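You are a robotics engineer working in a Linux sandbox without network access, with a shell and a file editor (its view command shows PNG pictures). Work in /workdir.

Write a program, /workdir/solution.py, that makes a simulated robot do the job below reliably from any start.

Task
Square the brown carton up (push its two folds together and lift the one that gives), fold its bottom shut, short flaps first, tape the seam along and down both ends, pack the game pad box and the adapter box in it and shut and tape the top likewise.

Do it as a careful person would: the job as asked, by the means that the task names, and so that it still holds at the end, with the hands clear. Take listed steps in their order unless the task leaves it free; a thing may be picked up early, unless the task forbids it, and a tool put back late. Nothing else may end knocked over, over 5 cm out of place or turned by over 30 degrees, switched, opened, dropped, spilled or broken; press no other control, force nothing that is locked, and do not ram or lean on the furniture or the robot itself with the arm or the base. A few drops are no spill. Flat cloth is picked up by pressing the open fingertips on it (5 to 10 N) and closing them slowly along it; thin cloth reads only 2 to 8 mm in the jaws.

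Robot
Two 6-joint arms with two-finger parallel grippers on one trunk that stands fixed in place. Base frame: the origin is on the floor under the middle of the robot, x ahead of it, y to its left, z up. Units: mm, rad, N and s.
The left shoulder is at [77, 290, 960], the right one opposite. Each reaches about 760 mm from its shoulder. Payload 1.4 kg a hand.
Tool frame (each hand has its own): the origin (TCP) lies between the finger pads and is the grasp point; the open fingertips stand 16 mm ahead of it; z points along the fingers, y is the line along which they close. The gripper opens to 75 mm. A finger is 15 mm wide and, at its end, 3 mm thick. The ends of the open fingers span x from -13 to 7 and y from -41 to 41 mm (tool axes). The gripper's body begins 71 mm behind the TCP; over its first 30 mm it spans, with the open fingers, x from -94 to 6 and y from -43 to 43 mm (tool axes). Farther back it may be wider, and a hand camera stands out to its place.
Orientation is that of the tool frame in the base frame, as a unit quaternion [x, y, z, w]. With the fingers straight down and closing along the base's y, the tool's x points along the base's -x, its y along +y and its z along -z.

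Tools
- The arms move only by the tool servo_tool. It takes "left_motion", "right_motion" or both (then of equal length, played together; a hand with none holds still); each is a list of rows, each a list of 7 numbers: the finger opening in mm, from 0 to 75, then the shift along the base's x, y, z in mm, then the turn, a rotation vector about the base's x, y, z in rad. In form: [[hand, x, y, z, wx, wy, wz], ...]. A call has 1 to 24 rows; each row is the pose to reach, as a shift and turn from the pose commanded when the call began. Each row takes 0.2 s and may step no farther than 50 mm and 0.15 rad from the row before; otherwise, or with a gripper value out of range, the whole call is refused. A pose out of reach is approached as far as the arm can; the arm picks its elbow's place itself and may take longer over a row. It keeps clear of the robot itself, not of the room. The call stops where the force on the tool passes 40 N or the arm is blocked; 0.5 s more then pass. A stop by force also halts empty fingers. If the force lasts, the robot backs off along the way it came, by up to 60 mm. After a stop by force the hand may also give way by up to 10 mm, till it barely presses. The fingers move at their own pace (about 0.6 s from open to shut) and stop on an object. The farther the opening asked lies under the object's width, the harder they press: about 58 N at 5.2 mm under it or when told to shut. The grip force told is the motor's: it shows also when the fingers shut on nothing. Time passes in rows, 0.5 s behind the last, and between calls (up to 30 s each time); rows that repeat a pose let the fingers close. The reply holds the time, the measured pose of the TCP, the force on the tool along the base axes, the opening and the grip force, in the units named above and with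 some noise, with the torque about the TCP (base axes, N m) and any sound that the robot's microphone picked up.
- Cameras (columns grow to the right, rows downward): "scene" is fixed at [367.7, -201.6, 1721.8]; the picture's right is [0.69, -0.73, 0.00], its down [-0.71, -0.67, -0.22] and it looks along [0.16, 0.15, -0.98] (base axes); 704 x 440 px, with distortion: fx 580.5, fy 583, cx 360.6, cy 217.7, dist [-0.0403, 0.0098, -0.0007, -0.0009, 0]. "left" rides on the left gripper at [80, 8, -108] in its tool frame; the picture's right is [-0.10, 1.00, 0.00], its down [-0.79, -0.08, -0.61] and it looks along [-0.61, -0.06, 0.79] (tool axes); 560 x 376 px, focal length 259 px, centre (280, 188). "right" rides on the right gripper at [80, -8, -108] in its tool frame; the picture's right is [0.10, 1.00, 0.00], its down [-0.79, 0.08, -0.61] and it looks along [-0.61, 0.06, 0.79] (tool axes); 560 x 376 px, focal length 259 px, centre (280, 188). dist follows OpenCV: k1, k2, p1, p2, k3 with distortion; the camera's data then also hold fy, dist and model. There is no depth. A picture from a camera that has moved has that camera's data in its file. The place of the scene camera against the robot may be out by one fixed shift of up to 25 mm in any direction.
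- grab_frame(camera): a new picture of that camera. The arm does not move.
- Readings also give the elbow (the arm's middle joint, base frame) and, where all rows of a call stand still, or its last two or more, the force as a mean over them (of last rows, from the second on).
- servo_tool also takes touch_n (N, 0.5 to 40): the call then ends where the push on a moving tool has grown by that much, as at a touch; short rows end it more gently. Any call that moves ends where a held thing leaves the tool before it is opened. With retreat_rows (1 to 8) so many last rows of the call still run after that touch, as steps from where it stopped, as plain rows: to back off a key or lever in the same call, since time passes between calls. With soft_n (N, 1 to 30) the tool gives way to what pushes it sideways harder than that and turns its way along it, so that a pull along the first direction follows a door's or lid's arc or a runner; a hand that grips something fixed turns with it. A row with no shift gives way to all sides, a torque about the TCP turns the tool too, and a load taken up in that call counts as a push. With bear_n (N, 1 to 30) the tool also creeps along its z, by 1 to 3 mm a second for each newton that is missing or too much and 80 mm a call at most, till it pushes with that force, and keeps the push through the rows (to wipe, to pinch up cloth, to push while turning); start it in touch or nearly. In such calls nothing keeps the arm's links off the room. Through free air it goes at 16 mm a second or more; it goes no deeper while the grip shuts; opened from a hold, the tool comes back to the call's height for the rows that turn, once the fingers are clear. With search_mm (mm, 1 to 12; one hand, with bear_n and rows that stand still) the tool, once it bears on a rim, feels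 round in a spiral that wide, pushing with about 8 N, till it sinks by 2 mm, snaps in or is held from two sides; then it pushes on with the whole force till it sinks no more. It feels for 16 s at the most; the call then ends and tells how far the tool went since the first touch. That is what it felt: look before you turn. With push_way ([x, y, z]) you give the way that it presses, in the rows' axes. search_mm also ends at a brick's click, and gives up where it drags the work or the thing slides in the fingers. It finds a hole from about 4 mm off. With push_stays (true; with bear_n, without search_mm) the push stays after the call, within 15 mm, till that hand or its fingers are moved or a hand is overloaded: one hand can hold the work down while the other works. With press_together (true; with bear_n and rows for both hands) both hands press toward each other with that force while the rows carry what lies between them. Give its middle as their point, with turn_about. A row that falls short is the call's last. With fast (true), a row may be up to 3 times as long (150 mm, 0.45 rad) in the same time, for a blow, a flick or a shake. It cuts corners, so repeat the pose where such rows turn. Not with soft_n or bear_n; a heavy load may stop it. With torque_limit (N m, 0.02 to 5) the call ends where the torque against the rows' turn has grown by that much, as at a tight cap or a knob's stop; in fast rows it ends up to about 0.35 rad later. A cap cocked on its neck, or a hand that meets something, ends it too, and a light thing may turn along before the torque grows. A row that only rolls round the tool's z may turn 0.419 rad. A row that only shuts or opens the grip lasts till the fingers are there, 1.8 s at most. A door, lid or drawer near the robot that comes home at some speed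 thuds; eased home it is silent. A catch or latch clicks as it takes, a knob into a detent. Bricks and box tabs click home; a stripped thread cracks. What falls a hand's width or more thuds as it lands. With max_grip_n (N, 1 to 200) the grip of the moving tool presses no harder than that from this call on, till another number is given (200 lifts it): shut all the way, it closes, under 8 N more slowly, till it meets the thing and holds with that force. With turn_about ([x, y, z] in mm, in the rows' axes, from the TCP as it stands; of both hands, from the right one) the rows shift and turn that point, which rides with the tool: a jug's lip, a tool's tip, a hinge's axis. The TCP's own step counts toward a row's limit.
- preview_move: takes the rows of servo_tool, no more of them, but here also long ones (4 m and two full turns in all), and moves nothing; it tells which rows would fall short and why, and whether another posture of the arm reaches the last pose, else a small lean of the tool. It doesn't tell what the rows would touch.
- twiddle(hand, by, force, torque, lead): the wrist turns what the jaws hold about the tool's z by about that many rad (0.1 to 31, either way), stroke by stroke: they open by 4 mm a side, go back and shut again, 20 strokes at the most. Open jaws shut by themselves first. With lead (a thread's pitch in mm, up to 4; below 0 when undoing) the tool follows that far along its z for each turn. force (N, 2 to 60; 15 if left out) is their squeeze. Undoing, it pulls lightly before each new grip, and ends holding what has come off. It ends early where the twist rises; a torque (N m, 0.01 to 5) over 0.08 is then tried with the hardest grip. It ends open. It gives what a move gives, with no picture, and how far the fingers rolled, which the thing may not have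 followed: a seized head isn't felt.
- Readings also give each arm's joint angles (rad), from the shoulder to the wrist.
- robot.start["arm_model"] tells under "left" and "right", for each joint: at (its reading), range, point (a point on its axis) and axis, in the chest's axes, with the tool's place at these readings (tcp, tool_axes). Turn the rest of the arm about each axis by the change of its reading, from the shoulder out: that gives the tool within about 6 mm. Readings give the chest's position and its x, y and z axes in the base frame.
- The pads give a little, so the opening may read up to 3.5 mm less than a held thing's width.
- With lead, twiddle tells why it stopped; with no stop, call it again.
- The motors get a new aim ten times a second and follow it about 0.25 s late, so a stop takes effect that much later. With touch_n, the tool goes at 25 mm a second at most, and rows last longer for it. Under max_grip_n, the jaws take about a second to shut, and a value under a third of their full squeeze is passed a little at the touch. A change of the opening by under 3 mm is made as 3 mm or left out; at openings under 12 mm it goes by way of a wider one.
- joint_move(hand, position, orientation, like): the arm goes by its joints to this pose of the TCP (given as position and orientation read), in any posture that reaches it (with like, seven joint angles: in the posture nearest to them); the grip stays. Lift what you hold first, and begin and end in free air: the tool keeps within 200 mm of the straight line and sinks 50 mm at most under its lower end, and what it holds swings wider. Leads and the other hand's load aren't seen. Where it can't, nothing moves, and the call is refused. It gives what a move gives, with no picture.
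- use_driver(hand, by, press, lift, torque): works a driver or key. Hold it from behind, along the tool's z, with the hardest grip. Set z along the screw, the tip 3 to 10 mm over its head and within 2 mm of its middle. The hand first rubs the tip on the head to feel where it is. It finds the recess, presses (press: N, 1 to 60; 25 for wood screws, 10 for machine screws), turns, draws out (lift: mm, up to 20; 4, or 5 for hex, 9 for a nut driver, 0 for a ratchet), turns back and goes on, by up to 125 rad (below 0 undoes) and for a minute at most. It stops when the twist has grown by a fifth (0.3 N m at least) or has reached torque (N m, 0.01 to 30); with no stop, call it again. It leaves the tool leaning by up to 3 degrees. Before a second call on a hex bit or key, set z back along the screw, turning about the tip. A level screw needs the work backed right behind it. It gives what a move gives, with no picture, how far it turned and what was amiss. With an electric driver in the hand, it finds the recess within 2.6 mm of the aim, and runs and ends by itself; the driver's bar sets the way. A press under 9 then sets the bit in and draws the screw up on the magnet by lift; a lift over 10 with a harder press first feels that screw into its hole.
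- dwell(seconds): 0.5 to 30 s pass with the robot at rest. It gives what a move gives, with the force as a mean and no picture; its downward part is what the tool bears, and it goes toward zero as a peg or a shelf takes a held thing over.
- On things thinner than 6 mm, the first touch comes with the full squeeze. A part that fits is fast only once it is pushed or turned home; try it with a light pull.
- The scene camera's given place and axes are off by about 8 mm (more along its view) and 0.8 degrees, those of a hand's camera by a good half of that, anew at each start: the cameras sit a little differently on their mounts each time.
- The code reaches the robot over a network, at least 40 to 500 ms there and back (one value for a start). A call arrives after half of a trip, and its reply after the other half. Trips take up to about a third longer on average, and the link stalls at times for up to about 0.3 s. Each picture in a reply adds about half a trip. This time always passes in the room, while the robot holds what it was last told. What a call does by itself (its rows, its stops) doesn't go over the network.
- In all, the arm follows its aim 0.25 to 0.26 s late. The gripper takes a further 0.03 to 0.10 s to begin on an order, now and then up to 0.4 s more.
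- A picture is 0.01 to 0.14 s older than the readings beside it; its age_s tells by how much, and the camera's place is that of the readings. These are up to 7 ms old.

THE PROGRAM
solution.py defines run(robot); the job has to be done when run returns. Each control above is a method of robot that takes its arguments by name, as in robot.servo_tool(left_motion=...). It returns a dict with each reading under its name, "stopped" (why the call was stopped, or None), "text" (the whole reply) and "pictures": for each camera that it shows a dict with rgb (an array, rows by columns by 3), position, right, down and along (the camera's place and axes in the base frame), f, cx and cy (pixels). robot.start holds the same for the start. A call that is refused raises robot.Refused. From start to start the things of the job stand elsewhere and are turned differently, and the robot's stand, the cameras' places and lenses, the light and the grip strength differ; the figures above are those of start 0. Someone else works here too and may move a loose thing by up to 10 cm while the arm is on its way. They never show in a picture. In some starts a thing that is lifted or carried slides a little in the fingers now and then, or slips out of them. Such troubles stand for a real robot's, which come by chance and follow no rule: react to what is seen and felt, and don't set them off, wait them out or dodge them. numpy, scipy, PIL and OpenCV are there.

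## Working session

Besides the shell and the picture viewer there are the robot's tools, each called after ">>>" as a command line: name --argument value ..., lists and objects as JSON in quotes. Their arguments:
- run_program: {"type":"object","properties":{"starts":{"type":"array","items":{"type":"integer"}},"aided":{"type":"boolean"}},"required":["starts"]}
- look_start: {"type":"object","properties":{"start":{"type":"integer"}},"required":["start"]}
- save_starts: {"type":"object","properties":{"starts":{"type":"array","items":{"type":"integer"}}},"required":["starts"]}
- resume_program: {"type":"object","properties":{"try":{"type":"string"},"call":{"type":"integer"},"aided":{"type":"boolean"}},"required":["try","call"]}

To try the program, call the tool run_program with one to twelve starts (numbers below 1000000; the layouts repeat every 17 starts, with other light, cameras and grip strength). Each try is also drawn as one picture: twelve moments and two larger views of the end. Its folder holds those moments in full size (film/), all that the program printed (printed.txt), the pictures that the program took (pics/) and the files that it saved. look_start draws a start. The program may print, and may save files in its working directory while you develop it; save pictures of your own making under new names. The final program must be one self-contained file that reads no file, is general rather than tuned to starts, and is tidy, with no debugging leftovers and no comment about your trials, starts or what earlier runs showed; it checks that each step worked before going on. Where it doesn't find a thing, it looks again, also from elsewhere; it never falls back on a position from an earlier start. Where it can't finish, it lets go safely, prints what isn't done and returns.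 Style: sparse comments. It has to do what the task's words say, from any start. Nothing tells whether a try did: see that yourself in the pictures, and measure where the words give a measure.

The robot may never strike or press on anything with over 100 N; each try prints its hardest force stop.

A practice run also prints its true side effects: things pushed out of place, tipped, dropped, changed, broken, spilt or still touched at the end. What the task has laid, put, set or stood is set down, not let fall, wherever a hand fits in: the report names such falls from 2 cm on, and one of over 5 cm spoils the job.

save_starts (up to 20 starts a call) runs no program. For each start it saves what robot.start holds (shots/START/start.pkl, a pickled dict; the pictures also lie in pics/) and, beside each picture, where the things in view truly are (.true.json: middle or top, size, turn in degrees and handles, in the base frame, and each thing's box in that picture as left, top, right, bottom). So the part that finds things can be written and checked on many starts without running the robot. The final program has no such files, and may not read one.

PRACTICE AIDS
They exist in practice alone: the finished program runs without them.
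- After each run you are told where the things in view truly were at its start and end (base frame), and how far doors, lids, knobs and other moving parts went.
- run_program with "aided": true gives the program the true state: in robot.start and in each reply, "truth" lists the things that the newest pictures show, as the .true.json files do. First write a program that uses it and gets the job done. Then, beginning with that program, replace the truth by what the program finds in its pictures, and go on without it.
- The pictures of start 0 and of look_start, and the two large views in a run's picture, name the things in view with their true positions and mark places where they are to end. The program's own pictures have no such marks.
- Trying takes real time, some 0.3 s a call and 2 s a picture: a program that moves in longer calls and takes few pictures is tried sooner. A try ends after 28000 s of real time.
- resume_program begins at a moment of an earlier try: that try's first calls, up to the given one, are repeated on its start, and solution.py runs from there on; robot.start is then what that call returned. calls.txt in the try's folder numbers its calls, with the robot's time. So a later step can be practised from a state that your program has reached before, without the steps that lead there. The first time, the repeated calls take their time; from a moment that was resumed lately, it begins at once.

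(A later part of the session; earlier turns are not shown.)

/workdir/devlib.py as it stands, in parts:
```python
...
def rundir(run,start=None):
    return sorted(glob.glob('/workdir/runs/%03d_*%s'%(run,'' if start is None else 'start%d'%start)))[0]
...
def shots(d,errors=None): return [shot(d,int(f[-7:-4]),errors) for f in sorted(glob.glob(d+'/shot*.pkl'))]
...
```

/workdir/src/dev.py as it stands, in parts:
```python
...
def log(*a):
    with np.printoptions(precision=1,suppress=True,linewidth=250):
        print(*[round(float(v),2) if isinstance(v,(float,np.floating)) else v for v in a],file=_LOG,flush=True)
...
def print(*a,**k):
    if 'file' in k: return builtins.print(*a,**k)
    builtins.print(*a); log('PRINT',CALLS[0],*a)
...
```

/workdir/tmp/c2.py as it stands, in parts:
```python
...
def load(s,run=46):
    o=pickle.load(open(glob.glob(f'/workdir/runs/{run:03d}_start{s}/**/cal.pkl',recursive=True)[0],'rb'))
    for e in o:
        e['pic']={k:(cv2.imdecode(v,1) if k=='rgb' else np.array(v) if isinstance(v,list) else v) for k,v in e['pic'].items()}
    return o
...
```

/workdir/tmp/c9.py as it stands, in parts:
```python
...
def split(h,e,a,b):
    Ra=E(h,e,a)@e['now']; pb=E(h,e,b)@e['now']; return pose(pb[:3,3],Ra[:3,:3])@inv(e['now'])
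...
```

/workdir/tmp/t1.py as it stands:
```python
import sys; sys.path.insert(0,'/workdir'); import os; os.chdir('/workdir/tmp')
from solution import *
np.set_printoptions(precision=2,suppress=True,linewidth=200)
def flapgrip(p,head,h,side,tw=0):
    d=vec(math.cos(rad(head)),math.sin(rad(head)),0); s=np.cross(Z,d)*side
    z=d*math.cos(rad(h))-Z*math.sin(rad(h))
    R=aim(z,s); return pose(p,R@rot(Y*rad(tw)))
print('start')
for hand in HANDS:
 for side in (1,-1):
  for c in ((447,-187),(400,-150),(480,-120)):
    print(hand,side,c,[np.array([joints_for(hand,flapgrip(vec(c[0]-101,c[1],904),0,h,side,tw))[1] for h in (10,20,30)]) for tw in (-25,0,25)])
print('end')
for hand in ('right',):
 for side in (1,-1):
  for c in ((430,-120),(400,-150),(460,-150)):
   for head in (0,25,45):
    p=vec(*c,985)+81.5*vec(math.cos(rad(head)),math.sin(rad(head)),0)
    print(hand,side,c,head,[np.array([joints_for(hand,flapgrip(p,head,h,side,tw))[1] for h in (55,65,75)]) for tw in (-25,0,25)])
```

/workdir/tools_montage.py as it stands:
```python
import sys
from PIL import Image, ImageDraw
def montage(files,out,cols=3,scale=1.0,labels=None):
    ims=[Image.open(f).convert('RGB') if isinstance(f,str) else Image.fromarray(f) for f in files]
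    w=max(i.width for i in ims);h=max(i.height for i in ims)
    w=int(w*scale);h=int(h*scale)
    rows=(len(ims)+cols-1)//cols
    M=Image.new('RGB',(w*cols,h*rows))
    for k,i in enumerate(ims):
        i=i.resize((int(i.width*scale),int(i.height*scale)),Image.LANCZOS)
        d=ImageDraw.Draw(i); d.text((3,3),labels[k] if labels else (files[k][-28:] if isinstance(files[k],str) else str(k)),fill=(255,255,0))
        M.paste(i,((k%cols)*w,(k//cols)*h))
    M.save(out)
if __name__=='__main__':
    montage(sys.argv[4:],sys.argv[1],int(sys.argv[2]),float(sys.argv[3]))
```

```bash
cd /workdir && cat prog/8_tape.py; cat src/dev.py src/t1.py mk
```

```text
# ---------------------------------------------------------------- taping

def gun_grip(pitch, side):
    """The tool's pose on the gun's handle; side 1 has the camera toward the handle's end, -1 toward the head."""
    return pose((-58, -18, 23), aim((cos(pitch), 0, -sin(pitch)), -side * vec(sin(pitch), 0, cos(pitch))))


TAPING_GRIP = gun_grip(73, -1)


def move_gun(job, goal, within):
    """Moves the gun across the table, in as many goes as the wrist needs."""
    gun, plan = job.gun, []

    def reached(share):
        return gun.place + share * np.r_[(goal - gun.place)[:2], wrap(goal[2] - gun.place[2])]

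    def way(share, pitch, side):
        return {"right": [shifted(placed(*reached(t * share)) @ gun_grip(pitch, side), z * Z)
                          for t, z in ((0, 75), (0, 0), (0.5, 20), (1, 0), (1, 75))]}

    def above():
        plan[:] = job.easiest(product((1, 0.7, 0.45), (90, 80, 70, 60), (1, -1)), way, gun,
                              cost=lambda share, pitch, side: 0.3 * (1 - share) + (90 - pitch) / 1000)
        return {"right": way(*plan)["right"][0]}

    for _ in range(5):
        job.find(gun, "right")
        if np.linalg.norm((reached(1) - gun.place) * (1, 1, 2.5)) < within:
            return
        job.approach(gun, above, {"right": 55}, ("scene", "right"))
        place = reached(plan[0])
        job.lift("right", gun, gun_grip(*plan[1:]), 20)
        job.arms.go(right=shifted(placed(*place) @ gun.grip, 20 * Z), step=12, turn=0.07)
        job.lay("right", place)
    raise Failed("the tape gun does not get to its place")


def gun_rest(job):
    """A free place where the gun can be taken with the camera toward its head, as taping needs."""
    blocks, balls = job.blocks(job.carton, job.gun)[1:], job.gun.balls()

    def cost(x, y, yaw):
        T = placed(x, y, yaw)
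        tight = max(20 - (distances(at(T, balls[:, :3]), blocks) - balls[:, 3]).min(), 0)
        return (np.linalg.norm((x - 435, y + 505, 2 * yaw - 110)) + 5 * tight
                + 3 * max(job.edge + 25 - at(T, (-153, 0, 0))[0], 0)) / 1000

    return vec(*job.easiest(product(range(390, 481, 15), (-535, -520, -505, -490), (50, 55, 60, 65)),
                            lambda *place: {"right": [shifted(placed(*place) @ TAPING_GRIP, z * Z) for z in (0, 130)]},
                            job.gun, cost=cost))


def ready_gun(job):
    move_gun(job, gun_rest(job), 22)


def take_gun(job):
    gun = job.gun

    def above():
        if job.right.margin(*(shifted(gun.T @ TAPING_GRIP, z * Z) for z in (0, 130))) < 0.02:
            ready_gun(job)
        return {"right": shifted(gun.T @ TAPING_GRIP, 75 * Z)}

    job.approach(gun, above, {"right": 55}, ("scene", "right"))
    job.lift("right", gun, TAPING_GRIP, 130)


def pinning(C, force=0.0, z=0.0, back=0.0, brace=0.0):
    """The left hand's shut fingers on the seam, out of the gun's way, or drawn back from there."""
    T = tip_at(at(C, (10, -45, 15 + z)) + back * Y, pointing(-92 + back / 10, 40))
    force = min(force, 125 / max(gap(T, loaded("left", T, (-Z, TIP)))[0], 1))
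    return loaded("left", T, (brace * C[:3, 1] - force * Z, TIP))


def rolling(C, grip, y, z, lean, push=(0, 0)):
    """The hand with the gun's roller at y along the seam and z over the top, pushing along these two."""
    u, v = -cos(lean) * Z - sin(lean) * C[:3, 1], sin(lean) * Z - cos(lean) * C[:3, 1]
    R = np.c_[u, v, np.cross(u, v)]
    T = pose(at(C, (0, y, z + 1.5)) - R @ Gun.ROLLER, R) @ grip
    return loaded("right", T, (C[:3, :3] @ vec(0, *push), at(inv(grip), Gun.ROLLER)))


def drooped(grip, angle):
    return pose(grip[:3, 3], spin(Y, -angle) @ grip[:3, :3])


def sight_roller(job):
    """Measures with the left hand's camera how far the gun has turned in the fingers, and how far beside and above
    its reckoned place the roller is apart from that."""
    carton, view, hand = job.carton, job.look("left"), job.right.now
    roller = disc(*Gun.ROLLER[:2], 12.3, 5, 53, 6)

    def model(p):
        T, G = nudged(view.T, p[:6]), hand @ inv(drooped(job.gun.grip, p[6]))
        return [(view, T, carton.blocks(), [CARD], [TABLE, GREY]),
                (view, T, at(G, roller) + carton.T[:3, :3] @ (p[7], 0, p[8]), [TAPE], [GREY, CARD])]

    spread = np.r_[4, 4, 4, np.radians([2, 2, 2]), 5, 5, 8]
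    fits = [fit(model, np.r_[np.zeros(6), turn, 0, up], spread, (24, 14, 7, 3, 2)) for turn, up in ((2, 6), (2, 16), (9, 8), (-5, 8))]
    p, _, matches = max(fits, key=lambda f: f[2].sum())
    log('@sight', p[6:], matches)
    require(matches[0] > 55 and matches[1] > 22, "the tape gun's roller is not to be seen")
    return p[6:]


class Taping:
    """One strip up the right end, along the seam and down the left end. `felt` is where the gun finds the carton."""

    def __init__(self, job):
        self.job, self.arms, self.gun, self.felt = job, job.arms, job.gun, np.zeros(3)

    def roller(self, *where):
        return rolling(self.job.carton.mouth @ pose(self.felt), self.gun.grip, *where)

    def roll(self, *way, step=4, **more):
        self.arms.go(right=[self.roller(*where) for where in way], step=step, **more)
        log('@%d,%d' % way[-1][:2], self.place(), self.arms.right.exerted(at(inv(self.gun.grip), Gun.ROLLER)) @ self.job.carton.mouth[:3, :3], len(self.arms.heard), 'SNAP' * self.arms.heard.count('snap'))

    def place(self):
        G = inv(self.job.carton.mouth) @ self.arms.right.now @ inv(self.gun.grip)
        return at(G, Gun.ROLLER) - self.felt - 1.5 * Z

    def line_up(self):
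        self.job.approach(self.job.carton, lambda: {"right": self.roller(-190, 65, 20)}, {})
        droop = 0
        for _ in range(3):
            self.roll((-95, 40, 20), step=15, rest=1)
            turn, beside, above = sight_roller(self.job)
            droop += turn
            require(abs(droop - 3) < 10, "the tape gun has turned in the fingers")
            self.gun.grip, self.felt = drooped(self.gun.grip, turn), vec(4 - beside, 0, 5 - above)
            self.arms.right.carry(self.gun)
            if abs(turn) < 1.5:
                break

    def up_right_end(self):
        self.roll((-152, 30, 15), (-143, -46, 15), step=15)
        self.arms.heard = []
        self.roll((-125, -46, 15, (6.5, 0)), step=6, rest=3)
        require(abs(self.place()[1] + 127.5) < 16, "the roller does not meet the carton's end")
        self.felt[1] = self.place()[1] + 127.5
        self.roll((-125, -22, 15, (6.5, 1)), (-125, -12, 17, (6, 0.5)), step=5)
        self.roll((-125, -6, 18, (2.5, 0.5)), (-124, 4, 19, (1, 0.5)), (-119, 16, 21, (0.5, 0.5)), rest=1)
        self.roll((-108, 18, 23, (0.5, 0)), (-104, 14, 24, (0, -2)), rest=1)
        require(self.place()[2] > 4, "the roller does not climb the edge")
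        self.roll((-100, 16, 24, (0, -8)), (-68, 16, 25, (0, -8)), step=5)
        require("rip" in self.arms.heard, "the tape does not stick")

    def along_seam(self):
        """The tape holds the flaps by now; the left hand makes way and then pins the carton behind the gun."""
        C = self.job.carton.mouth
        self.arms.go(left=[straddling(C), straddling(C, 15, y=110), straddling(C, 50, x=70, y=120)])
        self.job.travel({"left": 0}, left=pinning(C, 0, 50, 170))
        self.roll((-20, 16, 36, (0, -8)), (95, 16, 38, (0, -8)), step=8)
        self.arms.go(left=[pinning(C, 0, 30, 70), pinning(C, 0, 10)])
        self.arms.go(left=pinning(C, 16), step=8, rest=2)

    def down_left_end(self):
        carton, lag = self.job.carton, np.clip(89 - self.place()[1], 0, 15)
        for lead in (lag, lag + 10, lag + 20):
            self.roll((113 + lead, 15, 44, (0, -7)), (120 + lead, 11, 52, (0, -4)), (123 + lead, 2, 57, (-1, -2)),
                      (124, -10, 60, (-1.5, -1)))
            if self.place()[2] < 0:
                break
        require(self.place()[2] < 0, "the roller does not get over the edge")
        end = -51 if carton.stance == ON_LEGS else -45
        self.roll((124, -11, 60, (-6, -1)), step=5, left=pinning(carton.mouth, 16, brace=1.5))
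        self.roll((124, end, 60, (-6, -1)), step=3)
        self.arms.heard = []
        for lean in (48, 40, 34, 26):
            self.roll((124, end, lean, (-4.5, -1)), step=15, turn=0.04)
            if "snap" in self.arms.heard:
                break

    def leave(self):
        """Lifts the roller and the left hand off the carton, wherever they are."""
        C, (_, y, z) = self.job.carton.mouth, self.place()
        if self.arms.right.width < 12:
            return
        if z < 0:
            y, z = math.copysign(160, y), z + 10
            self.roll((y, z, 30 if y > 0 else 15), step=6)
        if self.arms.miss(left=pinning(C)) < 45:
            self.arms.go(left=[pinning(C), pinning(C, 0, 30, 70), pinning(C, 0, 50, 170)])
        self.roll((y, 55, 25), (min(y, 60), 85, 20), (-190, 85, 20), step=15)


def tape_seam(job):
    take_gun(job)
    taping = Taping(job)
    taping.line_up()
    try:
        taping.up_right_end()
        taping.along_seam()
        taping.down_left_end()
    finally:
        taping.leave()
    job.set_aside("right", gun_rest(job))
    job.travel(left=PARK["left"])


ACROSS = np.r_[-64:-39:6, -10:11:5, 40:65:6]
SEAM = [(y, 5) for y in range(-100, 101, 20)]


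def tape_shows(view, C, rows):
    """For each row (y, z) across the strip's way: is it in plain sight, and is its middle of the tape's colour?"""
    points = at(C, [[(x, y, z) for x in ACROSS] for y, z in rows])
    tint = sample(view.tint, view.project(points), smooth=True)
    orange = np.median((tint[..., 0] - tint[..., 1]).reshape(len(rows), 3, -1), -1)
    seen = np.isin(view.kinds(points), (CARD, TAPE)).mean(1) > 0.9
    log('   tape', view.camera, rows[0], np.where(seen, 100 * (orange[:, 1] - orange[:, ::2].max(1)), -99).astype(int))
    return np.array([seen, seen & (orange[:, 1] - orange[:, ::2].max(1) > 0.14)])


def check_tape(job):
    """Looks at the seam and at both ends, from further places where the tape does not show."""
    job.find(job.carton, "left")
    C = job.carton.mouth
    parts = [("seam", "right", SEAM, Z, unit(Z - 0.6 * C[:3, 0]))]
    for h in HANDS:
        out = SIDE[h] * C[:3, 1]
        parts.append((h + " end", h, [(113 * SIDE[h], z) for z in (-18, -24, -30, -36)], out, unit(out + 0.5 * Z)))
    for name, hand, rows, normal, best in parts:
        target = at(C, (0, *np.mean(rows, 0)))
        known = tape_shows(job.look("scene"), C, rows) if rows is SEAM else np.zeros((2, len(rows)), bool)
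        if known[1].mean() < 0.85:
            places = [T for _, T in job.viewpoints(hand, target, 160, 300, 200, normal, 66, 0.7)]
            places.sort(key=lambda T: -unit(at(T, CAMERA[hand]) - target) @ best)
            log('   places', name, len(places))
            for T in places[::len(places) // 6 + 1][:3]:
                job.travel(**{hand: T})
                known |= tape_shows(job.look(hand), C, rows)
                if known[1].mean() > 0.7:
                    break
            job.travel(**{hand: PARK[hand]})
        require((known[0] & ~known[1]).mean() < 0.2, f"tape is missing on the {name}")


def face_seam(job):
    grip = job.gun.grip = drooped(TAPING_GRIP, 3)

    def ways(C):
        far = LongFlap(C, "left", -50, (30, 40))
        return {"left": [pinning(C, 0, 10), far.touch(0, 20, 30)],
                "right": [rolling(C, grip, 125, -25, 60, (-6, -1)), rolling(C, grip, -140, -46, 15)]}

    job.right.carry(job.gun)
    place = work_place(job, 422, 60, 122, ways)
    job.right.carry()
    carry(job, place)


def seal(job):
    """Folds the long flaps and tapes them; what an earlier attempt has done is built on."""
    carton = job.carton
    ready_gun(job)
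    job.find(carton, "left")
    if carton.shape[NEAR] < 15:
        face_seam(job)
        fold_far_flap(job)
    if carton.shape[NEAR] > 70 and tape_shows(job.look("scene"), carton.mouth, SEAM)[1].sum() > 2:
        hold_shut(job)
    else:
        carton.shape[[NEAR, FAR]] = np.minimum(carton.shape[[NEAR, FAR]], 52)
        fold_near_flap(job)
    tape_seam(job)
    check_tape(job)


# ---- development only
import sys, builtins, os, json, pickle, glob, time, traceback
from copy import deepcopy
FAULT=[None]
_LOG=open('log.txt','a')
def log(*a):
    with np.printoptions(precision=1,suppress=True,linewidth=250):
        print(*[round(float(v),2) if isinstance(v,(float,np.floating)) else v for v in a],file=_LOG,flush=True)
TRUTH={}; SHOTS=[0]; CLOCK=[0]; CALLS=[0]; REC=[]
class Counted:
    def __init__(s,r): s.r=r; s.start=r.start; s.Refused=r.Refused
    def __getattr__(s,n):
        f=getattr(s.r,n)
        def g(**k):
            CALLS[0]+=1
            try: return f(**k)
            except s.Refused as e: log('   REFUSED',CALLS[0],str(e)[:200]); raise
        return g
def truth_line(truth):
    seen={t['name']:t for t in truth}
    sh=lambda n:n.replace('brown carton ','').replace(' flap','').replace('bottom','B').replace('top','T').replace(' ','').replace('front','f').replace('back','b').replace('left','l').replace('right','r').replace('wall','W')
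    s=' '.join(sh(n)+'=%g'%t['now'] for n,t in sorted(seen.items()) if 'now' in t and abs(t['now'])>1.5 and not (n.endswith('back wall') and any(k.endswith(('left wall','right wall')) for k in seen)))
    t=seen.get('brown carton')
    return s+(f" {[round(v) for v in t['centre']]} y{t['yaw']} t{t.get('tilt')}" if t else '')
_take=Arms.take
def _dev_take(self,reply):
    extra=[l.replace('approached as far as the arm can','')[:160] for l in reply.get('text','').split('\n') if l and not l.startswith(('stops so far','time','left_','right_','chest','left joints','right joints','stopped: None','truth','taken'))]
    if extra and reply is not self.robot.start: log('   TEXT',CALLS[0],reply.get('time'),extra)
    self.reply=reply; CLOCK[0]=reply.get('time',CLOCK[0])
    if reply.get('truth'): TRUTH.update({t['name']:dict(t,time=CLOCK[0]) for t in reply['truth']})
    return _take(self,reply)
Arms.take=_dev_take
_play=Arms.play
def _dev_play(self,tracks,*a,**k):
    for h,t in tracks.items():
        m=self[h].margin(*t)
        if m<-0.02: log('   REACH',CALLS[0]+1,h,m)
    if FAULT[0]: FAULT[0](self,[f.name for f in traceback.extract_stack()])
    try: return _play(self,tracks,*a,**k)
    finally: REC.append(dict(call=CALLS[0],time=CLOCK[0],**{h:dict(now=self[h].now,aim=self[h].aim,w=self[h].width,F=self[h].exerted()) for h in HANDS}))
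Arms.play=_dev_play
_look=Job.look
def _dev_look(self,camera):
    v=_look(self,camera); r=self.arms.reply; p=r['pictures'][camera]
    v.number=SHOTS[0]; SHOTS[0]+=1
    S=dict(cam=camera,time=CLOCK[0],call=CALLS[0],pic={k:(cv2.imencode('.jpg',x[:,:,::-1],[cv2.IMWRITE_JPEG_QUALITY,97,cv2.IMWRITE_JPEG_SAMPLING_FACTOR,cv2.IMWRITE_JPEG_SAMPLING_FACTOR_444])[1] if k=='rgb' else x) for k,x in p.items()},truth=r.get('truth'),T=v.T,posture=getattr(v,'posture',None),mount=getattr(v,'mount',None),now={h:self.arms[h].now for h in HANDS},w={h:self.arms[h].width for h in HANDS},state=freeze(self))
    pickle.dump(S,open('shot%03d.pkl'%v.number,'wb'))
    if self.edge and camera=='scene' and r.get('truth'): log('  #%d'%v.number,truth_line(r['truth']))
    return v
Job.look=_dev_look
def _parts(job): return dict(job=job,arms=job.arms,left=job.left,right=job.right,carton=job.carton,gun=job.gun,b0=job.boxes[0],b1=job.boxes[1])
def freeze(job):
    ok=lambda v:v is None or isinstance(v,(np.ndarray,int,float,str,bool,np.floating,np.integer,np.bool_,np.random.Generator,set)) or (isinstance(v,(list,tuple)) and all(map(ok,v)))
    return deepcopy({n:{k:v for k,v in vars(o).items() if ok(v)} for n,o in _parts(job).items()})
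def thaw(job,state):
    for n,o in _parts(job).items(): vars(o).update(state[n])
    if state['job'].get('gun_home') is not None: job.gun.home=state['job']['gun_home']
def checkpoint(job,name):
    log('== %s call %d t %.0f'%(name,CALLS[0],CLOCK[0])); 
    pickle.dump(dict(name=name,calls=CALLS[0],time=CLOCK[0],state=freeze(job),truth=TRUTH),open('ckpt_%s.pkl'%name,'wb'))
def restore(job):
    """On a resumed try: the name of the step to go on with."""
    if job.robot.start['time']<1: return None
    best=None
    for f in sorted(glob.glob('/workdir/runs/*/ckpt_*.pkl')):
        c=pickle.load(open(f,'rb')); d=abs(c['time']-job.robot.start['time'])+sum(np.abs(c['state'][h]['read'][:3,3]-job.arms[h].read[:3,3]).sum() for h in HANDS if h+'_position' in job.robot.start)
        if best is None or d<=best[0]: best=d,c,f
    d,c,f=best; log('resumed',f[14:],d); thaw(job,c['state']); CALLS[0]=c['calls']; CLOCK[0]=c['time']; TRUTH.update(c['truth'])
    return c['name']
def print(*a,**k):
    if 'file' in k: return builtins.print(*a,**k)
    builtins.print(*a); log('PRINT',CALLS[0],*a)
_withdraw=withdraw
def withdraw(job):
    FAULT[0]=None
    log('FAILED call',CALLS[0],' < '.join('%s:%s'%(f.name,f.line[:40]) for f in traceback.extract_tb(sys.exc_info()[2])[::-1] if f.name not in ('require','_dev_play','attempt','g'))[:400])
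    for c in ('scene','left','right'): job.look(c)
    _withdraw(job); log('  withdrawn',CALLS[0],[job.arms.miss(**{h:PARK[h]}) for h in HANDS]>[30,30])
def dev_run(robot,steps,last=None):
    job=Job(Counted(robot)); first=restore(job); names=[n for n,_ in steps]
    first=RENAME.get(first,first); luck=np.random.default_rng(int(abs(robot.start['left_position'][0]*1000)))
    try:
        for name,step in steps[names.index(first) if first else 0:]:
            job.arms.wait(0.5) if name!=first and name!=names[0] else None
            checkpoint(job,name)
            FAULT[0]=FAULTS[name](job,luck) if name in FAULTS else None
            if not attempt(job,name,step): log('GAVE UP',name); return
            if name==last: break
        job.arms.wait(0.5); checkpoint(job,names[names.index(name)+1] if name!=names[-1] else 'end')
    except Exception:
        log('FAILED CRASH',CALLS[0],''.join(traceback.format_exc().splitlines(True)[-9:]))
    finally: pickle.dump(REC,open('rec.pkl','wb'))
DEV_STEPS=list(zip('survey square stand short seal turn pad adapter short2 seal2 back'.split(),[s for _,s in STEPS]))
RENAME=dict(lay='square',gun='seal',face='seal',insp='seal',face2='seal2',insp2='seal2')
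FAULTS={}
def run(robot):
    dev_run(robot,DEV_STEPS,LAST)
#!/bin/bash
# mk LAST: dev build that stops after step LAST
cd /workdir; cat prog/*.py src/dev.py src/t1.py > solution.py; echo "LAST='$1'" >> solution.py; python3 -m py_compile solution.py
```

```bash
cd /workdir && W=230 B=7 ./F 62 52; W=230 B=7 ./F 62 67 | head -30; ls runs/062_start52; cat devlib.py | tail -40
```

```text
## 062_start52 == pad call 286 t 691
   easiest (-1, 0) 0.0
  #78 bB=90.3 fB=90.2 lB=92.2 lW=87.6 rB=92.2 rW=87.6 [444, -139, 792] y-136.0 t90
   locate game pad box ['scene', 'left'] [493.6 103.2 -18.7] shown 0.86 bare 0.08 unsure [0.2 0.2 0.3] 209
   confirm game pad box 0.16
   lift game pad box [ 0.3 -0.2  2.9]
   TEXT 299 711.3 ['heard: thud', 'stopped in row 7 (left hand): the held thing left the tool; the commanded pose is now the measured one']
PRINT 299 Trying to pad: the move was stopped (stopped in row 7 (left hand): the held thing left the tool; the commanded pose is now the measured one).
FAILED call 299 play:raise Failed(f"the move was stopped ({st < travel:self.play({h: evenly(links_for(h, way)[1 < travel:self.arms.travel(self.blocks(), grip, ** < approach:self.travel(grip, **poses) < put_in:job.approach(carton, 
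  #81 bB=90.3 fB=90.2 lB=92.2 lW=87.6 rB=92.2 rW=87.6 [444, -139, 792] y-136.0 t90
  withdrawn 311 False
  #84 lW=87.6 rB=92.2 rW=87.6 [444, -139, 792] y-136.0 t90
   locate carton ['scene'] [379.2 -80.1 -45.7  92.6   0.6   0.4   1.8   0.5] shown 0.94 bare 0.0 unsure [3.4 3.3 0.8] 53
  #85 lW=87.6 rB=92.2 rW=87.6 [444, -139, 792] y-136.0 t90
   locate game pad box ['scene'] [488.7  90.4 -21.1] shown 0.16 bare 0.71 unsure [11.3  5.6  4.9] 13
   locate game pad box ['scene'] [572.2  60.9 -15.1] shown 1.0 bare 0.0 unsure [1.1 0.9 1.4] 74
   easiest (-1, -18) 0.0
  #86 bB=90.3 fB=90.2 lB=92.2 lW=87.6 rB=92.2 rW=87.6 [444, -139, 792] y-136.0 t90
   locate game pad box ['scene', 'left'] [572.2  60.6 -15.6] shown 0.82 bare 0.11 unsure [0.2 0.3 0.4] 136
   confirm game pad box 0.34
PRINT 320 Trying to pad: the game pad box has been moved.
FAILED call 320 confirm:require(bare < thing.STRAY, f"the {thing < lift:self.confirm(thing, hand) < put_in:job.lift("left", box, grip(*plan), 70) < pack:put_in(job, box, lane, shift) < pack_game_pad:pack(job, job.boxes[0], 42, 26)
  #89 bB=90.3 fB=90.2 lB=92.2 lW=87.6 rB=92.2 rW=87.6 [444, -139, 792] y-136.0 t90
  withdrawn 327 False
  #92 lW=87.6 rB=92.2 rW=87.6 [444, -139, 792] y-136.0 t90
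   locate carton ['scene'] [379.2 -80.1 -45.7  92.5   0.6   0.4   1.8   0.5] shown 0.96 bare 0.0 unsure [3.4 3.3 0.8] 53
  #93 lW=87.6 rB=92.2 rW=87.6 [444, -139, 792] y-136.0 t90
   locate game pad box ['scene'] [572.2  61.  -15.7] shown 1.0 bare 0.0 unsure [1.1 0.9 1.4] 70
   easiest (-1, -18) 0.0
  #94 bB=90.3 fB=90.2 lB=92.2 lW=87.6 rB=92.2 rW=87.6 [444, -139, 792] y-136.0 t90
   locate game pad box ['scene', 'left'] [572.1  60.9 -15.7] shown 0.84 bare 0.1 unsure [0.2 0.3 0.4] 144
   confirm game pad box 0.36
PRINT 336 Trying to pad: the game pad box has been moved.
FAILED call 336 confirm:require(bare < thing.STRAY, f"the {thing < lift:self.confirm(thing, hand) < put_in:job.lift("left", box, grip(*plan), 70) < pack:put_in(job, box, lane, shift) < pack_game_pad:pack(job, job.boxes[0], 42, 26)
  #97 bB=90.3 fB=90.2 lB=92.2 lW=87.6 rB=92.2 rW=87.6 [444, -139, 792] y-136.0 t90
  withdrawn 343 False
  #100 lW=87.6 rB=92.2 rW=87.6 [444, -139, 792] y-136.0 t90
   locate carton ['scene'] [379.2 -80.1 -45.6  92.5   0.6   0.5   1.9   0.5] shown 0.94 bare 0.0 unsure [3.4 3.3 0.8] 53
  #101 lW=87.6 rB=92.2 rW=87.6 [444, -139, 792] y-136.0 t90
   locate game pad box ['scene'] [572.1  60.7 -15.3] shown 1.0 bare 0.0 unsure [1.1 0.9 1.4] 73
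   easiest (-1, -18) 0.0
  #102 bB=90.3 fB=90.2 lB=92.2 lW=87.6 rB=92.2 rW=87.6 [444, -139, 792] y-136.0 t90
   locate game pad box ['scene', 'left'] [572.7  60.5 -15.6] shown 0.84 bare 0.1 unsure [0.2 0.2 0.4] 137
   confirm game pad box 0.32
   lift game pad box [ 0.6 -1.4  3.3]
  #105 bB=90.3 fB=90.2 lB=92.2 lW=87.6 rB=92.2 rW=87.6 [444, -139, 792] y-136.0 t90
   locate carton ['scene'] [379.2 -80.3 -45.6  92.3   0.6   0.4   1.8   0.5] shown 0.54 bare 0.0 unsure [3.5 3.4 0.9] 45
  down [ 11.5 -11.2 -41.1] 55.2
PRINT 358 Trying to pad: the game pad box does not get down to the carton's floor.
FAILED call 358 put_in:require(arms.miss(left=inside(lane, 4, 0 < pack:put_in(job, box, lane, shift) < pack_game_pad:pack(job, job.boxes[0], 42, 26)
  #106 bB=90.3 fB=90.2 lB=92.2 lW=87.6 rB=92.2 rW=87.6 [450, -141, 792] y-138.0 t90
  withdrawn 370 False
GAVE UP pad
## 062_start67 == seal call 106 t 238
   TEXT 215 474.6 ['heard: snap']
@124,-51 [ -5.8 121.8 -54.7] [ 0.5 -4.7 -1.2] 1 SNAP
@160,-44 [  2.1 162.8 -43.8] [ 0.  -0.1 -0.2] 1 SNAP
@-190,85 [   2.2 -188.3   90. ] [ 0.  -0.2 -0.7] 1 SNAP
   easiest (435, -505, 55) 0.0
   TEXT 221 498.2 ['heard: thud', 'stopped in row 3 (right hand): the held thing left the tool; the commanded pose is now the measured one']
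PRINT 221 Trying to seal: the move was stopped (stopped in row 3 (right hand): the held thing left the tool; the commanded pose is now the measured one).
FAILED call 221 play:raise Failed(f"the move was stopped ({st < travel:self.play({h: evenly(links_for(h, way)[1 < travel:self.arms.travel(self.blocks(), grip, ** < set_aside:self.travel(**{hand: shifted(placed(*pla < tape_seam:job
  #61 bB=90.3 bT=2 fB=90.3 lB=91.9 lW=87.6 rB=91.9 rW=87.6 [409, -156, 871] y-29.0 t90
  withdrawn 229 False
   easiest (435, -505, 55) 0.0
  #64 bB=90.3 fB=90.3 lB=91.9 lW=87.6 rB=91.9 [409, -156, 871] y-29.0 t90
   locate tape gun ['scene'] [ 445.8 -503.6   54.5] shown 0.06 bare 0.76 unsure [12. 12.  6.] 0
   locate tape gun ['scene'] [ 522.6 -560.2   81.1] shown 0.85 bare 0.0 unsure [1.1 2.3 1. ] 45
  #66 bB=90.3 fB=90.3 lB=91.9 lW=87.6 rB=91.9 rW=87.6 [409, -156, 871] y-29.0 t90
   locate tape gun ['right', 'scene'] [ 448.8 -510.    50. ] shown 0.1 bare 0.6 unsure [7.4 8.9 3.8] 3
   locate tape gun ['right', 'scene'] [ 524.4 -562.    81.7] shown 0.97 bare 0.0 unsure [0.6 0.8 0.5] 141
   easiest (1, 90, 1) 5.76
   REACH 235 right -0.18
PRINT 234 Trying to seal: the right hand does not reach that far.
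FAILED call 234 play:require(self[h].margin(*track) > -0.12,  < travel:self.play({h: evenly(links_for(h, way)[1 < travel:self.arms.travel(self.blocks(), grip, ** < approach:self.travel(grip, **poses) < move_gun:job.approach(gun, a
  #67 bB=90.3 fB=90.3 lB=91.9 lW=87.6 rB=91.9 [409, -156, 871] y-29.0 t90
  withdrawn 240 False
   easiest (435, -505, 55) 0.0
  #70 bB=90.3 fB=90.3 lB=91.9 lW=87.6 rB=91.9 [409, -156, 871] y-29.0 t90
   locate tape gun ['scene'] [ 522.7 -560.5   81.1] shown 0.84 bare 0.0 unsure [1.1 2.3 1. ] 46
   locate tape gun ['scene'] [ 522.7 -560.3   81.1] shown 0.84 bare 0.0 unsure [1.1 2.3 0.9] 46
  #72 bB=90.3 fB=90.3 lB=91.9 lW=87.6 rB=91.9 rW=87.6 [409, -156, 871] y-29.0 t90
   locate tape gun ['right', 'scene'] [ 523.9 -561.5   81.2] shown 0.97 bare 0.0 unsure [0.3 0.4 0.3] 196
calls.txt
ckpt_pad.pkl
ckpt_seal.pkl
ckpt_short.pkl
ckpt_square.pkl
ckpt_stand.pkl
ckpt_survey.pkl
ckpt_turn.pkl
film
film.png
log.txt
pics
printed.txt
rec.pkl
shot000.pkl
shot001.pkl
shot002.pkl
shot003.pkl
shot004.pkl
shot005.pkl
shot006.pkl
shot007.pkl
shot008.pkl
shot009.pkl
shot010.pkl
shot011.pkl
shot012.pkl
shot013.pkl
shot014.pkl
shot015.pkl
shot016.pkl
shot017.pkl
shot018.pkl
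shot019.pkl
shot020.pkl
shot021.pkl
shot022.pkl
shot023.pkl
shot024.pkl
shot025.pkl
shot026.pkl
shot027.pkl
shot028.pkl
shot029.pkl
shot030.pkl
shot031.pkl
shot032.pkl
shot033.pkl
shot034.pkl
shot035.pkl
shot036.pkl
shot037.pkl
shot038.pkl
shot039.pkl
shot040.pkl
shot041.pkl
shot042.pkl
shot043.pkl
shot044.pkl
shot045.pkl
shot046.pkl
shot047.pkl
shot048.pkl
shot049.pkl
shot050.pkl
shot051.pkl
shot052.pkl
shot053.pkl
shot054.pkl
shot055.pkl
shot056.pkl
shot057.pkl
shot058.pkl
shot059.pkl
shot060.pkl
shot061.pkl
shot062.pkl
shot063.pkl
shot064.pkl
shot065.pkl
shot066.pkl
shot067.pkl
shot068.pkl
shot069.pkl
shot070.pkl
shot071.pkl
shot072.pkl
shot073.pkl
shot074.pkl
shot075.pkl
shot076.pkl
shot077.pkl
shot078.pkl
shot079.pkl
shot080.pkl
shot081.pkl
shot082.pkl
shot083.pkl
shot084.pkl
shot085.pkl
shot086.pkl
shot087.pkl
shot088.pkl
shot089.pkl
shot090.pkl
shot091.pkl
shot092.pkl
shot093.pkl
shot094.pkl
shot095.pkl
shot096.pkl
shot097.pkl
shot098.pkl
shot099.pkl
shot100.pkl
shot101.pkl
shot102.pkl
shot103.pkl
shot104.pkl
shot105.pkl
shot106.pkl
shot107.pkl
shot108.pkl
solution.py
import sys,glob,pickle,os,numpy as np,cv2
sys.path.insert(0,'/workdir')
src=''.join(open(f).read() for f in sorted(glob.glob('/workdir/prog/*.py')))
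exec(compile(src,'prog','exec'),globals())
def log(*a):
    with np.printoptions(precision=1,suppress=True,linewidth=220):
        print(*[round(float(v),2) if isinstance(v,(float,np.floating)) else v for v in a])
from tools_montage import montage
def rundir(run,start=None):
    return sorted(glob.glob('/workdir/runs/%03d_*%s'%(run,'' if start is None else 'start%d'%start)))[0]
def shot(d,n,errors=None):
    s=pickle.load(open('%s/shot%03d.pkl'%(d,n),'rb')); p=dict(s['pic']); p['rgb']=cv2.imdecode(p['rgb'],1)[:,:,::-1].copy()
    v=View(s['cam'],p); v.rgb=p['rgb']; v.T=s['T']; v.posture=s['posture']; v.mount=s['mount']; v.s=s; v.truth={t['name']:t for t in s['truth'] or []}
    if errors is not None:
        if v.camera=='scene': v.T=nudged(v.told,errors['scene'])
        else: v.T=nudged(Arm(v.camera).true(v.posture,errors[v.camera])@v.mount,errors[v.camera][9:])
    return v
def shots(d,errors=None): return [shot(d,int(f[-7:-4]),errors) for f in sorted(glob.glob(d+'/shot*.pkl'))]
def draw(v,blocks,colour=(255,0,255),scale=1,im=None):
    im=cv2.resize(v.rgb,None,fx=scale,fy=scale,interpolation=cv2.INTER_CUBIC) if im is None else im
    for c in (v.project(blocks)+0.5)*scale-0.5:
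        for a,b in EDGES: cv2.line(im,tuple(np.round(c[a]*16).astype(int).clip(-1e6,1e6).astype(int).tolist()),tuple(np.round(c[b]*16).clip(-1e6,1e6).astype(int).tolist()),colour,1,cv2.LINE_AA,4)
    return im
PAL=np.array([(150,150,150),(40,110,90),(200,150,80),(40,60,220),(20,200,40),(255,230,0),(255,0,0),(0,0,0)],np.uint8)
```

```bash
cd /workdir && cat runs/062_start52/printed.txt | cut -c1-200; ./p <<'E'
for s,c in ((52,299),(60,None),(67,221)):
    d=rundir(62,s); R=pickle.load(open(d+'/rec.pkl','rb'))
    L=[l for l in open(d+'/log.txt') if 'left the tool' in l and 'TEXT' in l]
    print(L)
    c=int(L[0].split()[1]); h='left' if s==52 else 'right'
    for r in R:
        if c-4<=r['call']<=c: log(s,r['call'],r['time'],r[h]['now'][:3,3],r[h]['now'][:3,2],r[h]['w'])
    print([l[:200] for l in open(d+'/calls.txt') if l.split()[0].strip('.:') in map(str,range(c-2,c+1))])
    for v in shots(d):
        if v.s['call']>=c and v.camera=='scene':
            print(v.s['call'],{k:(t.get('centre'),t.get('yaw'),t.get('tilt')) for k,t in v.truth.items() if 'flap' not in k and 'wall' not in k}); break
E
```

```text
Trying to pad: the move was stopped (stopped in row 7 (left hand): the held thing left the tool; the commanded pose is now the measured one).
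Trying to pad: the game pad box has been moved.
Trying to pad: the game pad box has been moved.
Trying to pad: the game pad box does not get down to the carton's floor.
["   TEXT 299 711.3 ['heard: thud', 'stopped in row 7 (left hand): the held thing left the tool; the commanded pose is now the measured one']\n"]
52 296 703.4 [469.2 111.5 778.9] [ 0. -0. -1.] 75.0
52 297 706.3 [468.2 111.8 774.8] [-0.  0. -1.] 55.2
52 298 708.4 [466.  113.3 837.1] [-0.  0. -1.] 55.2
52 299 711.3 [567.3  54.7 985.9] [ 0.7 -0.2 -0.7] 40.5
['297 706.3 s servo_tool\n', '298 708.4 s servo_tool\n', '299 711.3 s servo_tool\n']
300 {'brown carton': ([444.0, -139.0, 792.0], -136.0, 90), 'game pad box': ([580.0, 58.0, 760.0], -105.0, 0), 'brown carton inside': (None, -136.0, None), 'adapter box': ([533.0, 203.0, 765.0], -94.0, 0), 'red tape gun': ([441.0, -513.0, 769.0], 54.0, 0)}
["   TEXT 253 591.8 ['heard: thud', 'stopped in row 11 (right hand): the held thing left the tool; the commanded pose is now the measured one']\n"]
60 249 574.5 [ 240.2   42.2 1056.6] [ 0.6  0.7 -0.3] 21.8
60 250 579.9 [ 239.8   42.2 1057.4] [ 0.6  0.7 -0.3] 21.8
60 252 588.6 [ 563.1 -161.9 1200.3] [ 0.6  0.7 -0.3] 21.8
60 253 591.8 [ 566.5 -356.5 1093.3] [ 0.7  0.4 -0.6] 0.0
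['251 585.7 s servo_tool\n', '252 588.6 s servo_tool\n', '253 591.8 s servo_tool\n']
254 {'brown carton': ([385.0, -157.0, 871.0], -29.0, 90), 'brown carton inside': (None, -29.0, None), 'adapter box': ([466.0, 243.0, 765.0], -80.0, 0), 'red tape gun': ([503.0, -566.0, 767.0], -163.0, 175), 'leaflet': ([802.0, -146.0, 873.0], -85.0, 0)}
["   TEXT 221 498.2 ['heard: thud', 'stopped in row 3 (right hand): the held thing left the tool; the commanded pose is now the measured one']\n"]
67 217 482.4 [ 239.1   38.4 1063.7] [ 0.6  0.7 -0.3] 21.9
67 219 490.9 [ 573.  -149.1 1206.2] [ 0.6  0.8 -0.3] 21.9
67 221 498.2 [ 425.7 -561.5  847.9] [ 0.2  0.3 -0.9] 0.0
['219 490.9 s servo_tool\n', '220 496.8 s servo_tool\n', '221 498.2 s servo_tool\n']
222 {'brown carton': ([409.0, -156.0, 871.0], -29.0, 90), 'game pad box': ([450.0, 125.0, 760.0], -90.0, 0), 'brown carton inside': (None, -29.0, None), 'adapter box': ([450.0, 220.0, 765.0], -90.0, 0), 'red tape gun': ([537.0, -565.0, 769.0], 81.0, 0), 'red phono plug': ([510.0, -839.0, 746.0], 180.0, 90), 'white phono plug': ([610.0, -879.0, 746.0], 180.0, 90)}
```

```bash
cd /workdir && grep -h "left the tool" runs/*/log.txt | grep TEXT | cut -c1-120; grep -l "left the tool" runs/*/log.txt; cat prog/6_square.py
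```

```text
   TEXT 299 711.3 ['heard: thud', 'stopped in row 7 (left hand): the held thing left the tool; the commanded pose is now
   TEXT 253 591.8 ['heard: thud', 'stopped in row 11 (right hand): the held thing left the tool; the commanded pose is n
   TEXT 221 498.2 ['heard: thud', 'stopped in row 3 (right hand): the held thing left the tool; the commanded pose is no
runs/062_start52/log.txt
runs/062_start60/log.txt
runs/062_start67/log.txt


# ---------------------------------------------------------------- squaring up

LEFT_FOLD, RIGHT_FOLD = 111.0, -273.4


def leaning(F, y, z, lean, back=0.0):
    """Shut fingers on the middle line of the lying carton's walls, with the hand leaning to the left and back."""
    return F @ tip_at(vec(0, y, z), spin(Y, -back) @ aim((0, -sin(lean), -cos(lean)), -X))


def dragged(start, goal, share):
    """The flat carton's pose on its way from one place to another, turning about its middle."""
    middle = pose((0, -80, 0))
    return blend(placed(*start) @ middle, placed(*goal) @ middle, share) @ inv(middle)


def flat_place(job):
    """The place where the flat carton leaves the hands room at both folds, or None if it lies well enough."""
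    now, blocks = job.carton.place, job.blocks(job.carton)[1:]
    rim = np.array([(x, y, 6) for x in np.linspace(-131, 131, 11) for y in np.linspace(-273, 113, 16)
                    if abs(x) > 130 or abs(y + 80) > 190])
    hands = [(leaning(np.eye(4), LEFT_FOLD + 16, 0, 28), "left"), (leaning(np.eye(4), RIGHT_FOLD - 15, 0, 8), "right")]
    balls = np.vstack([np.c_[at(T, hand_balls(h, 0)[:, :3]), hand_balls(h, 0)[:, 3]] for T, h in hands])
    least = min(distances(at(job.carton.T, rim), blocks).min() - 1, 6)
    best_x = max(435, job.edge + 115)

    def cost(place):
        T = placed(*place)
        tight = np.maximum(0, [12 - distances(at(T, rim), blocks).min(),
                               4 - (distances(at(T, balls[:, :3]), blocks) - balls[:, 3]).min(),
                               job.edge + 25 - at(T, [(-51, 113, 0), (-51, -273, 0)])[:, 0].min(),
                               place[2] - (place[0] - 420) / 4])
        way = min(distances(at(dragged(now, place, t), rim), blocks).min() for t in (0.1, 0.3, 0.5, 0.75))
        return 8 * tight.sum() + 4 * max(least - way, 0) + np.linalg.norm((place - (best_x, -80, -2)) * (0.8, 0.3, 2))

    best = min((vec(*p) for p in product(best_x + np.arange(-40, 31, 10), range(-150, 11, 10), range(-14, 11, 4))), key=cost)
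    log('flat place', now, cost(now), best, cost(best))
    return best if cost(now) > cost(best) + 22 else None


def drag(job, goal):
    """Drags the flat carton under two fingertips."""
    arms, carton, holds = job.arms, job.carton, {}

    def on(h, share, z, x, y, roll, lean):
        R = leaned(h, tip_at(at(carton.T, (x, y, 0)), pointing(roll, 90)), lean)[:3, :3]
        return tip_at(at(dragged(carton.place, goal, share), (x, y, z)), R)

    def pressing(h, share, z, press, pull=0.0):
        T, ahead = (on(h, t, z, *holds[h]) for t in (share, share + 0.01))
        way = (ahead - T)[:3, 3]
        return loaded(h, T, (pull * way / max(np.linalg.norm(way), 0.2) - press * Z, TIP))

    def above():
        for h, ys in (("left", (65, 30, -5)), ("right", (-225, -190))):
            spots = [(x, y) for x in (0, -35, 35, -85, 85) for y in ys
                     if min(at(T, (x, y, 0))[0] for T in (carton.T, placed(*goal))) > job.edge + 25]
            holds[h] = job.easiest(
                [(*spot, roll, lean) for spot in spots or [(85, ys[0])] for roll in (0, -45, 45, -90, 90) for lean in (0, 7, 14)],
                lambda *hold: {h: [on(h, t, z, *hold) for t in (0, 1) for z in (6, 70)]}, width=0,
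                cost=lambda x, y, roll, lean: (abs(x) + abs(y - ys[0]) + abs(roll) / 4 + 2 * lean) / 2000)
        return {h: on(h, 0, 70, *holds[h]) for h in HANDS}

    job.approach(carton, above, {h: 0 for h in HANDS})
    arms.go(step=10, rest=1, **{h: [pressing(h, 0, *p) for p in ((20, 0), (8, 4), (6, 8))] for h in HANDS})
    arms.go(step=7, turn=0.04, rest=2, **{h: [pressing(h, t, 6, 8, 2) for t in np.linspace(0, 1, 5)] for h in HANDS})
    arms.go(step=10, **{h: [pressing(h, 1, *p) for p in ((6, 4), (20, 0), (70, 0))] for h in HANDS})
    carton.place = goal


def lay_straight(job):
    for _ in range(4):
        job.find(job.carton, *HANDS)
        goal = flat_place(job) if job.carton.shape[0] < 8 else None
        if goal is None:
            return
        drag(job, goal)


def bend_open(job):
    """Pushes the two folds together, lifts the right one, and bends the walls so far that they spring back square."""
    arms, carton = job.arms, job.carton
    first = carton.shape[0] if carton.shape[0] > 6 else 0
    touch = {"left": vec(0, LEFT_FOLD, 0), "right": vec(0, RIGHT_FOLD, 0)}

    def across(angle):
        return unit((0, 220 + 160 * cos(angle), -160 * sin(angle)))

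    def slid(angle):
        return np.interp(angle, (max(55, first), max(100, first + 15)), (0, np.clip(-170 - carton.place[1], -150, 0)))

    def left(angle, force=0.0, off=(0, 0, 0)):
        _, y, z = touch["left"] + off + vec(0, slid(angle), np.interp(angle, (30, 50), (1, 14)))
        y += np.interp(angle, (30, 50, 90, 115), (0, -6, 4, 12))
        T = leaning(carton.T, y, z, np.interp(angle, (50, 115), (28, 55)))
        return loaded("left", T, (carton.T[:3, :3] @ vec(0, -force * across(angle)[1], -force * (angle < 35) / 5), TIP))

    def right(angle, force=0.0, off=(0, 0, 0)):
        r, c, s = np.interp(angle, (30, 90), (163, 152)), cos(angle), sin(angle)
        lift = r * s - 5 * max(c, 0) * (angle > 0) + np.interp(angle, (90, 170), (0, 6))
        _, y, z = touch["right"] + off + vec(0, slid(angle) + 163 - r * c - 3 * s, lift)
        push = force * across(angle) if angle <= 115 else vec(0, 1.5, -force)
        T = leaning(carton.T, y, z, np.interp(angle, (40, 115), (8, 38)), np.interp(angle, (40, 100), (0, 14)))
        return loaded("right", T, (carton.T[:3, :3] @ push, TIP))

    def apart(z, y=16.0):
        return {"left": left(first, 0, (0, y + first / 9, z)), "right": right(first, 0, (0, -y, z))}

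    def tips():
        return {h: at(inv(carton.T), arms[h].tip) for h in HANDS}

    job.approach(carton, lambda: apart(90 if first < 45 else 50), {h: 0 for h in HANDS})
    arms.go(**apart(15))
    job.confirm(carton, "scene")
    carton.maybe = [{"shape": vec(angle, 0, 0, 0, 0), "doubt": vec(doubt, 0.1, 0.1, 0.1, 0.1)}
                    for angle, doubt in ((90, 15), (55, 15), (25, 15), (2, 2))]
    if not first:
        arms.go(step=5, rest=2, **apart(-14))
        touch = {h: touch[h] + np.clip(tip - touch[h], -5, 5) * Z for h, tip in tips().items()}
        arms.go(step=5, rest=1, left=left(0, 0, (0, 16, -4)), right=right(0, 0, (0, -15, 0)))
        arms.go(step=3, rest=2, left=left(0, 0, (0, -6, -4)), right=right(0, 0, (0, 8, 0)))
        touch = {h: touch[h] + np.clip(tip - touch[h], -5, 5) * Y for h, tip in tips().items()}
        log('folds', *touch.values())
    else:
        arms.go(step=5, **apart(0, 6))
    for stage in (((2, 6), (2, 10), (8, 22), (15, 18)), ((22, 12), (30, 7), (45, 5.5), (55, 4)),
                  ((65, 4), (75, 4), (90, 4), (100, 4), (115, 4))):
        stage = [step for step in stage if step[0] > first]
        if stage:
            arms.go(left=[left(*step) for step in stage], right=[right(*step) for step in stage], step=10, rest=2)
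            log('  arc', stage[-1], *tips().values())
            between_folds = gap(left(stage[-1][0]), right(stage[-1][0]))[0]
            require(abs(gap(arms.left.now, arms.right.now)[0] - between_folds) < 60, "the fold does not lift")
    arms.go(right=right(116, 8), step=10, rest=2)
    held = tips()["left"][1] - 12 - LEFT_FOLD
    arms.go(left=[shifted(arms.left.now, carton.T[:3, :3] @ vec(0, 25, 40)), leaning(carton.T, held + 230, 170, 45)])
    arms.go(right=[right(125, 7), right(135, 6), right(150, 5)], step=10)
    log('  over', *tips().values())
    arms.wait(10)
    arms.go(right=[right(*step) for step in ((135, 1), (120, 1), (105, 0), (100, 0))]
            + [right(100, 0, (0, -55, 0)), right(100, 0, (0, -100, 60))], step=10)
    carton.place, carton.shape[0] = np.r_[at(carton.T, (0, held, 0))[:2], carton.place[2]], 90


def square_up(job):
    lay_straight(job)
    if job.carton.shape[0] < 82:
        bend_open(job)
        job.travel(left=PARK["left"])
        job.find(job.carton, "left")
    require(abs(job.carton.shape[0] - 90) < 8, "the walls do not stand square")


# ---------------------------------------------------------------- moving the carton by a flap

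def pinching(crease, heading, pitch, side, twist, out=56):
    """Fingers on both faces of a flap; they point along the heading and down by the pitch, at its crease."""
    z = vec(cos(heading) * cos(pitch), sin(heading) * cos(pitch), -sin(pitch))
    return pose(crease - out * z, aim(z, side * vec(-sin(heading), cos(heading), 0)) @ spin(Y, twist))


def work_place(job, x, yaw, inset, ways=None):
    """The place near this x where the standing carton has room to turn, stays `inset` behind the table's edge, and
    lets the hands go these ways."""
    ring = np.array([(140 * cos(a), 140 * sin(a), TABLE_Z + 20) for a in range(0, 360, 12)])
    blocks = job.blocks(job.carton)[1:]

    @cache
    def cost(*p):
        return (math.dist(p, (x, -80)) + 4 * max(job.edge + inset - p[0], 0)
                + 3 * max(15 - distances(ring + (*p, 0), blocks).min(), 0)) / 1000

    places = list(product(range(370, 480, 5), range(-150, -40, 5)))
    if ways is None:
        return vec(*min(places, key=lambda p: cost(*p)), yaw)
    return vec(*job.easiest(places, lambda *p: ways(placed(*p, yaw, TABLE_Z + job.carton.height)), cost=cost), yaw)


def stand_up(job):
    """Takes the lying tube by its upper near flap and tips it onto its far end."""
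    arms, carton, plan = job.arms, job.carton, []

    def way(x, y, heading, twist):
        top = vec(0, -80 * cos(carton.shape[0]), 1.5 + 80 * sin(carton.shape[0]))
        start = np.r_[at(carton.T, top)[:2], carton.place[2]]

        def tipped(angle, lift, pitch=None):
            *middle, yaw = start + min(angle / 70, 1) * (vec(x, y, heading) - start)
            C = placed(*middle, yaw, TABLE_Z + 131 * sin(angle) + 83 * cos(angle) + lift) @ pose(R=spin(Y, angle))
            return pinching(at(C, top - 51 * X), yaw, pitch or angle + 3, -1, twist, 54)

        steps = [(0, 0, 10), *((angle, 20) for angle in range(10, 71, 10)), (84, 12), (84, -2)]
        poses = [tipped(*step) for step in steps]
        away = shifted(leaned("right", poses[-1], 22), 62 * Z + spin(Z, heading) @ (8 * X))
        return {"right": [shifted(backed(poses[0], 48), 100 * Z), backed(poses[0], 48), *poses, away]}

    def before():
        plan[:] = job.easiest(product(max(job.edge + 130, 405) + vec(0, 20), (-200, -170, -140), (38, 45, 52), (10, 15, 20, 25)),
                              way, cost=lambda x, y, heading, twist: (heading + abs(twist - 15) - y / 10) / 2000)
        return {"right": way(*plan)["right"][0]}

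    job.find(carton, "left")
    if carton.stance == ON_LEGS:
        return
    job.approach(carton, before, {"right": 60}, ("scene", "right"))
    poses = way(*plan)["right"]
    pinch(job, poses[1:3])
    carton.maybe = [{"stance": ON_LEGS, "place": vec(*plan[:3]), "doubt": vec(4, 3, 3, 5, 3)},
                    {"stance": LYING, "place": carton.place}]
    arms.go(right=[loaded("right", T, (Z, 60 * Z)) for T in poses[3:-2]], step=12, turn=0.07)
    arms.go(right=poses[-2], step=5, rest=2)
    arms.fingers(right=45)
    arms.go(right=poses[-1], step=10)
    carton.stance, carton.place = ON_LEGS, vec(*plan[:3])
    job.find(carton, "left")
    require(carton.stance == ON_LEGS, "the carton does not stand")


def pinch(job, way):
    job.arms.go(right=way, step=10, rest=1)
    log('  pinch', job.arms.miss(right=way[-1]))
    require(job.arms.miss(right=way[-1]) < 16, "the fingers do not get over the flap")
    job.arms.fingers(right=0, options={"max_grip_n": 200})
    require(1.2 < job.right.width < 8, "the flap is not between the fingers")


def over_flap(T):
    """The way up from a pinch on a standing flap."""
    return [T, shifted(leaned("right", T, 6), 28 * Z), shifted(leaned("right", T, 15), 58 * Z)]


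def carry(job, goal, within=14):
    """Moves the standing carton to this place by its near long flap, in as many goes as the wrist needs."""
    arms, carton, plan = job.arms, job.carton, []
    lift = 6 if carton.stance == ON_LEGS else 2

    def held(share, side, twist, z=0.0):
        x, y, yaw = carton.place + share * (goal - carton.place)
        crease = at(placed(x, y, yaw, TABLE_Z + carton.height + 4 + z), (-81.5, 80 * cos(carton.shape[0]), 0))
        return pinching(crease, yaw, 87, side, twist)

    def way(share, side, twist):
        return {"right": [*over_flap(held(0, side, twist))[::-1],
                          *(held(t * share, side, twist, lift) for t in (0, 0.33, 0.67, 1)),
                          *over_flap(held(share, side, twist))]}

    def above():
        plan[:] = job.easiest(product((1, 0.8, 0.6, 0.45, 0.3), (-1, 1), range(-25, 26, 5)), way,
                              cost=lambda share, side, twist: 0.3 * (1 - share) + abs(twist) / 3000)
        return {"right": way(*plan)["right"][0]}

    for _ in range(5):
        job.find(carton, "left")
        if np.linalg.norm((carton.place - goal) * (1, 0.6, 2.5)) < within:
            return
        job.approach(carton, above, {"right": 45})
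        poses = way(*plan)["right"]
        log('carry', carton.place, goal, plan)
        pinch(job, poses[1:3])
        arms.go(right=poses[3:-2], step=7, turn=0.06, rest=2)
        arms.fingers(right=36)
        arms.go(right=poses[-2:], step=12)
        carton.place = carton.place + plan[0] * (goal - carton.place)
    raise Failed("the carton does not get to its place")
```

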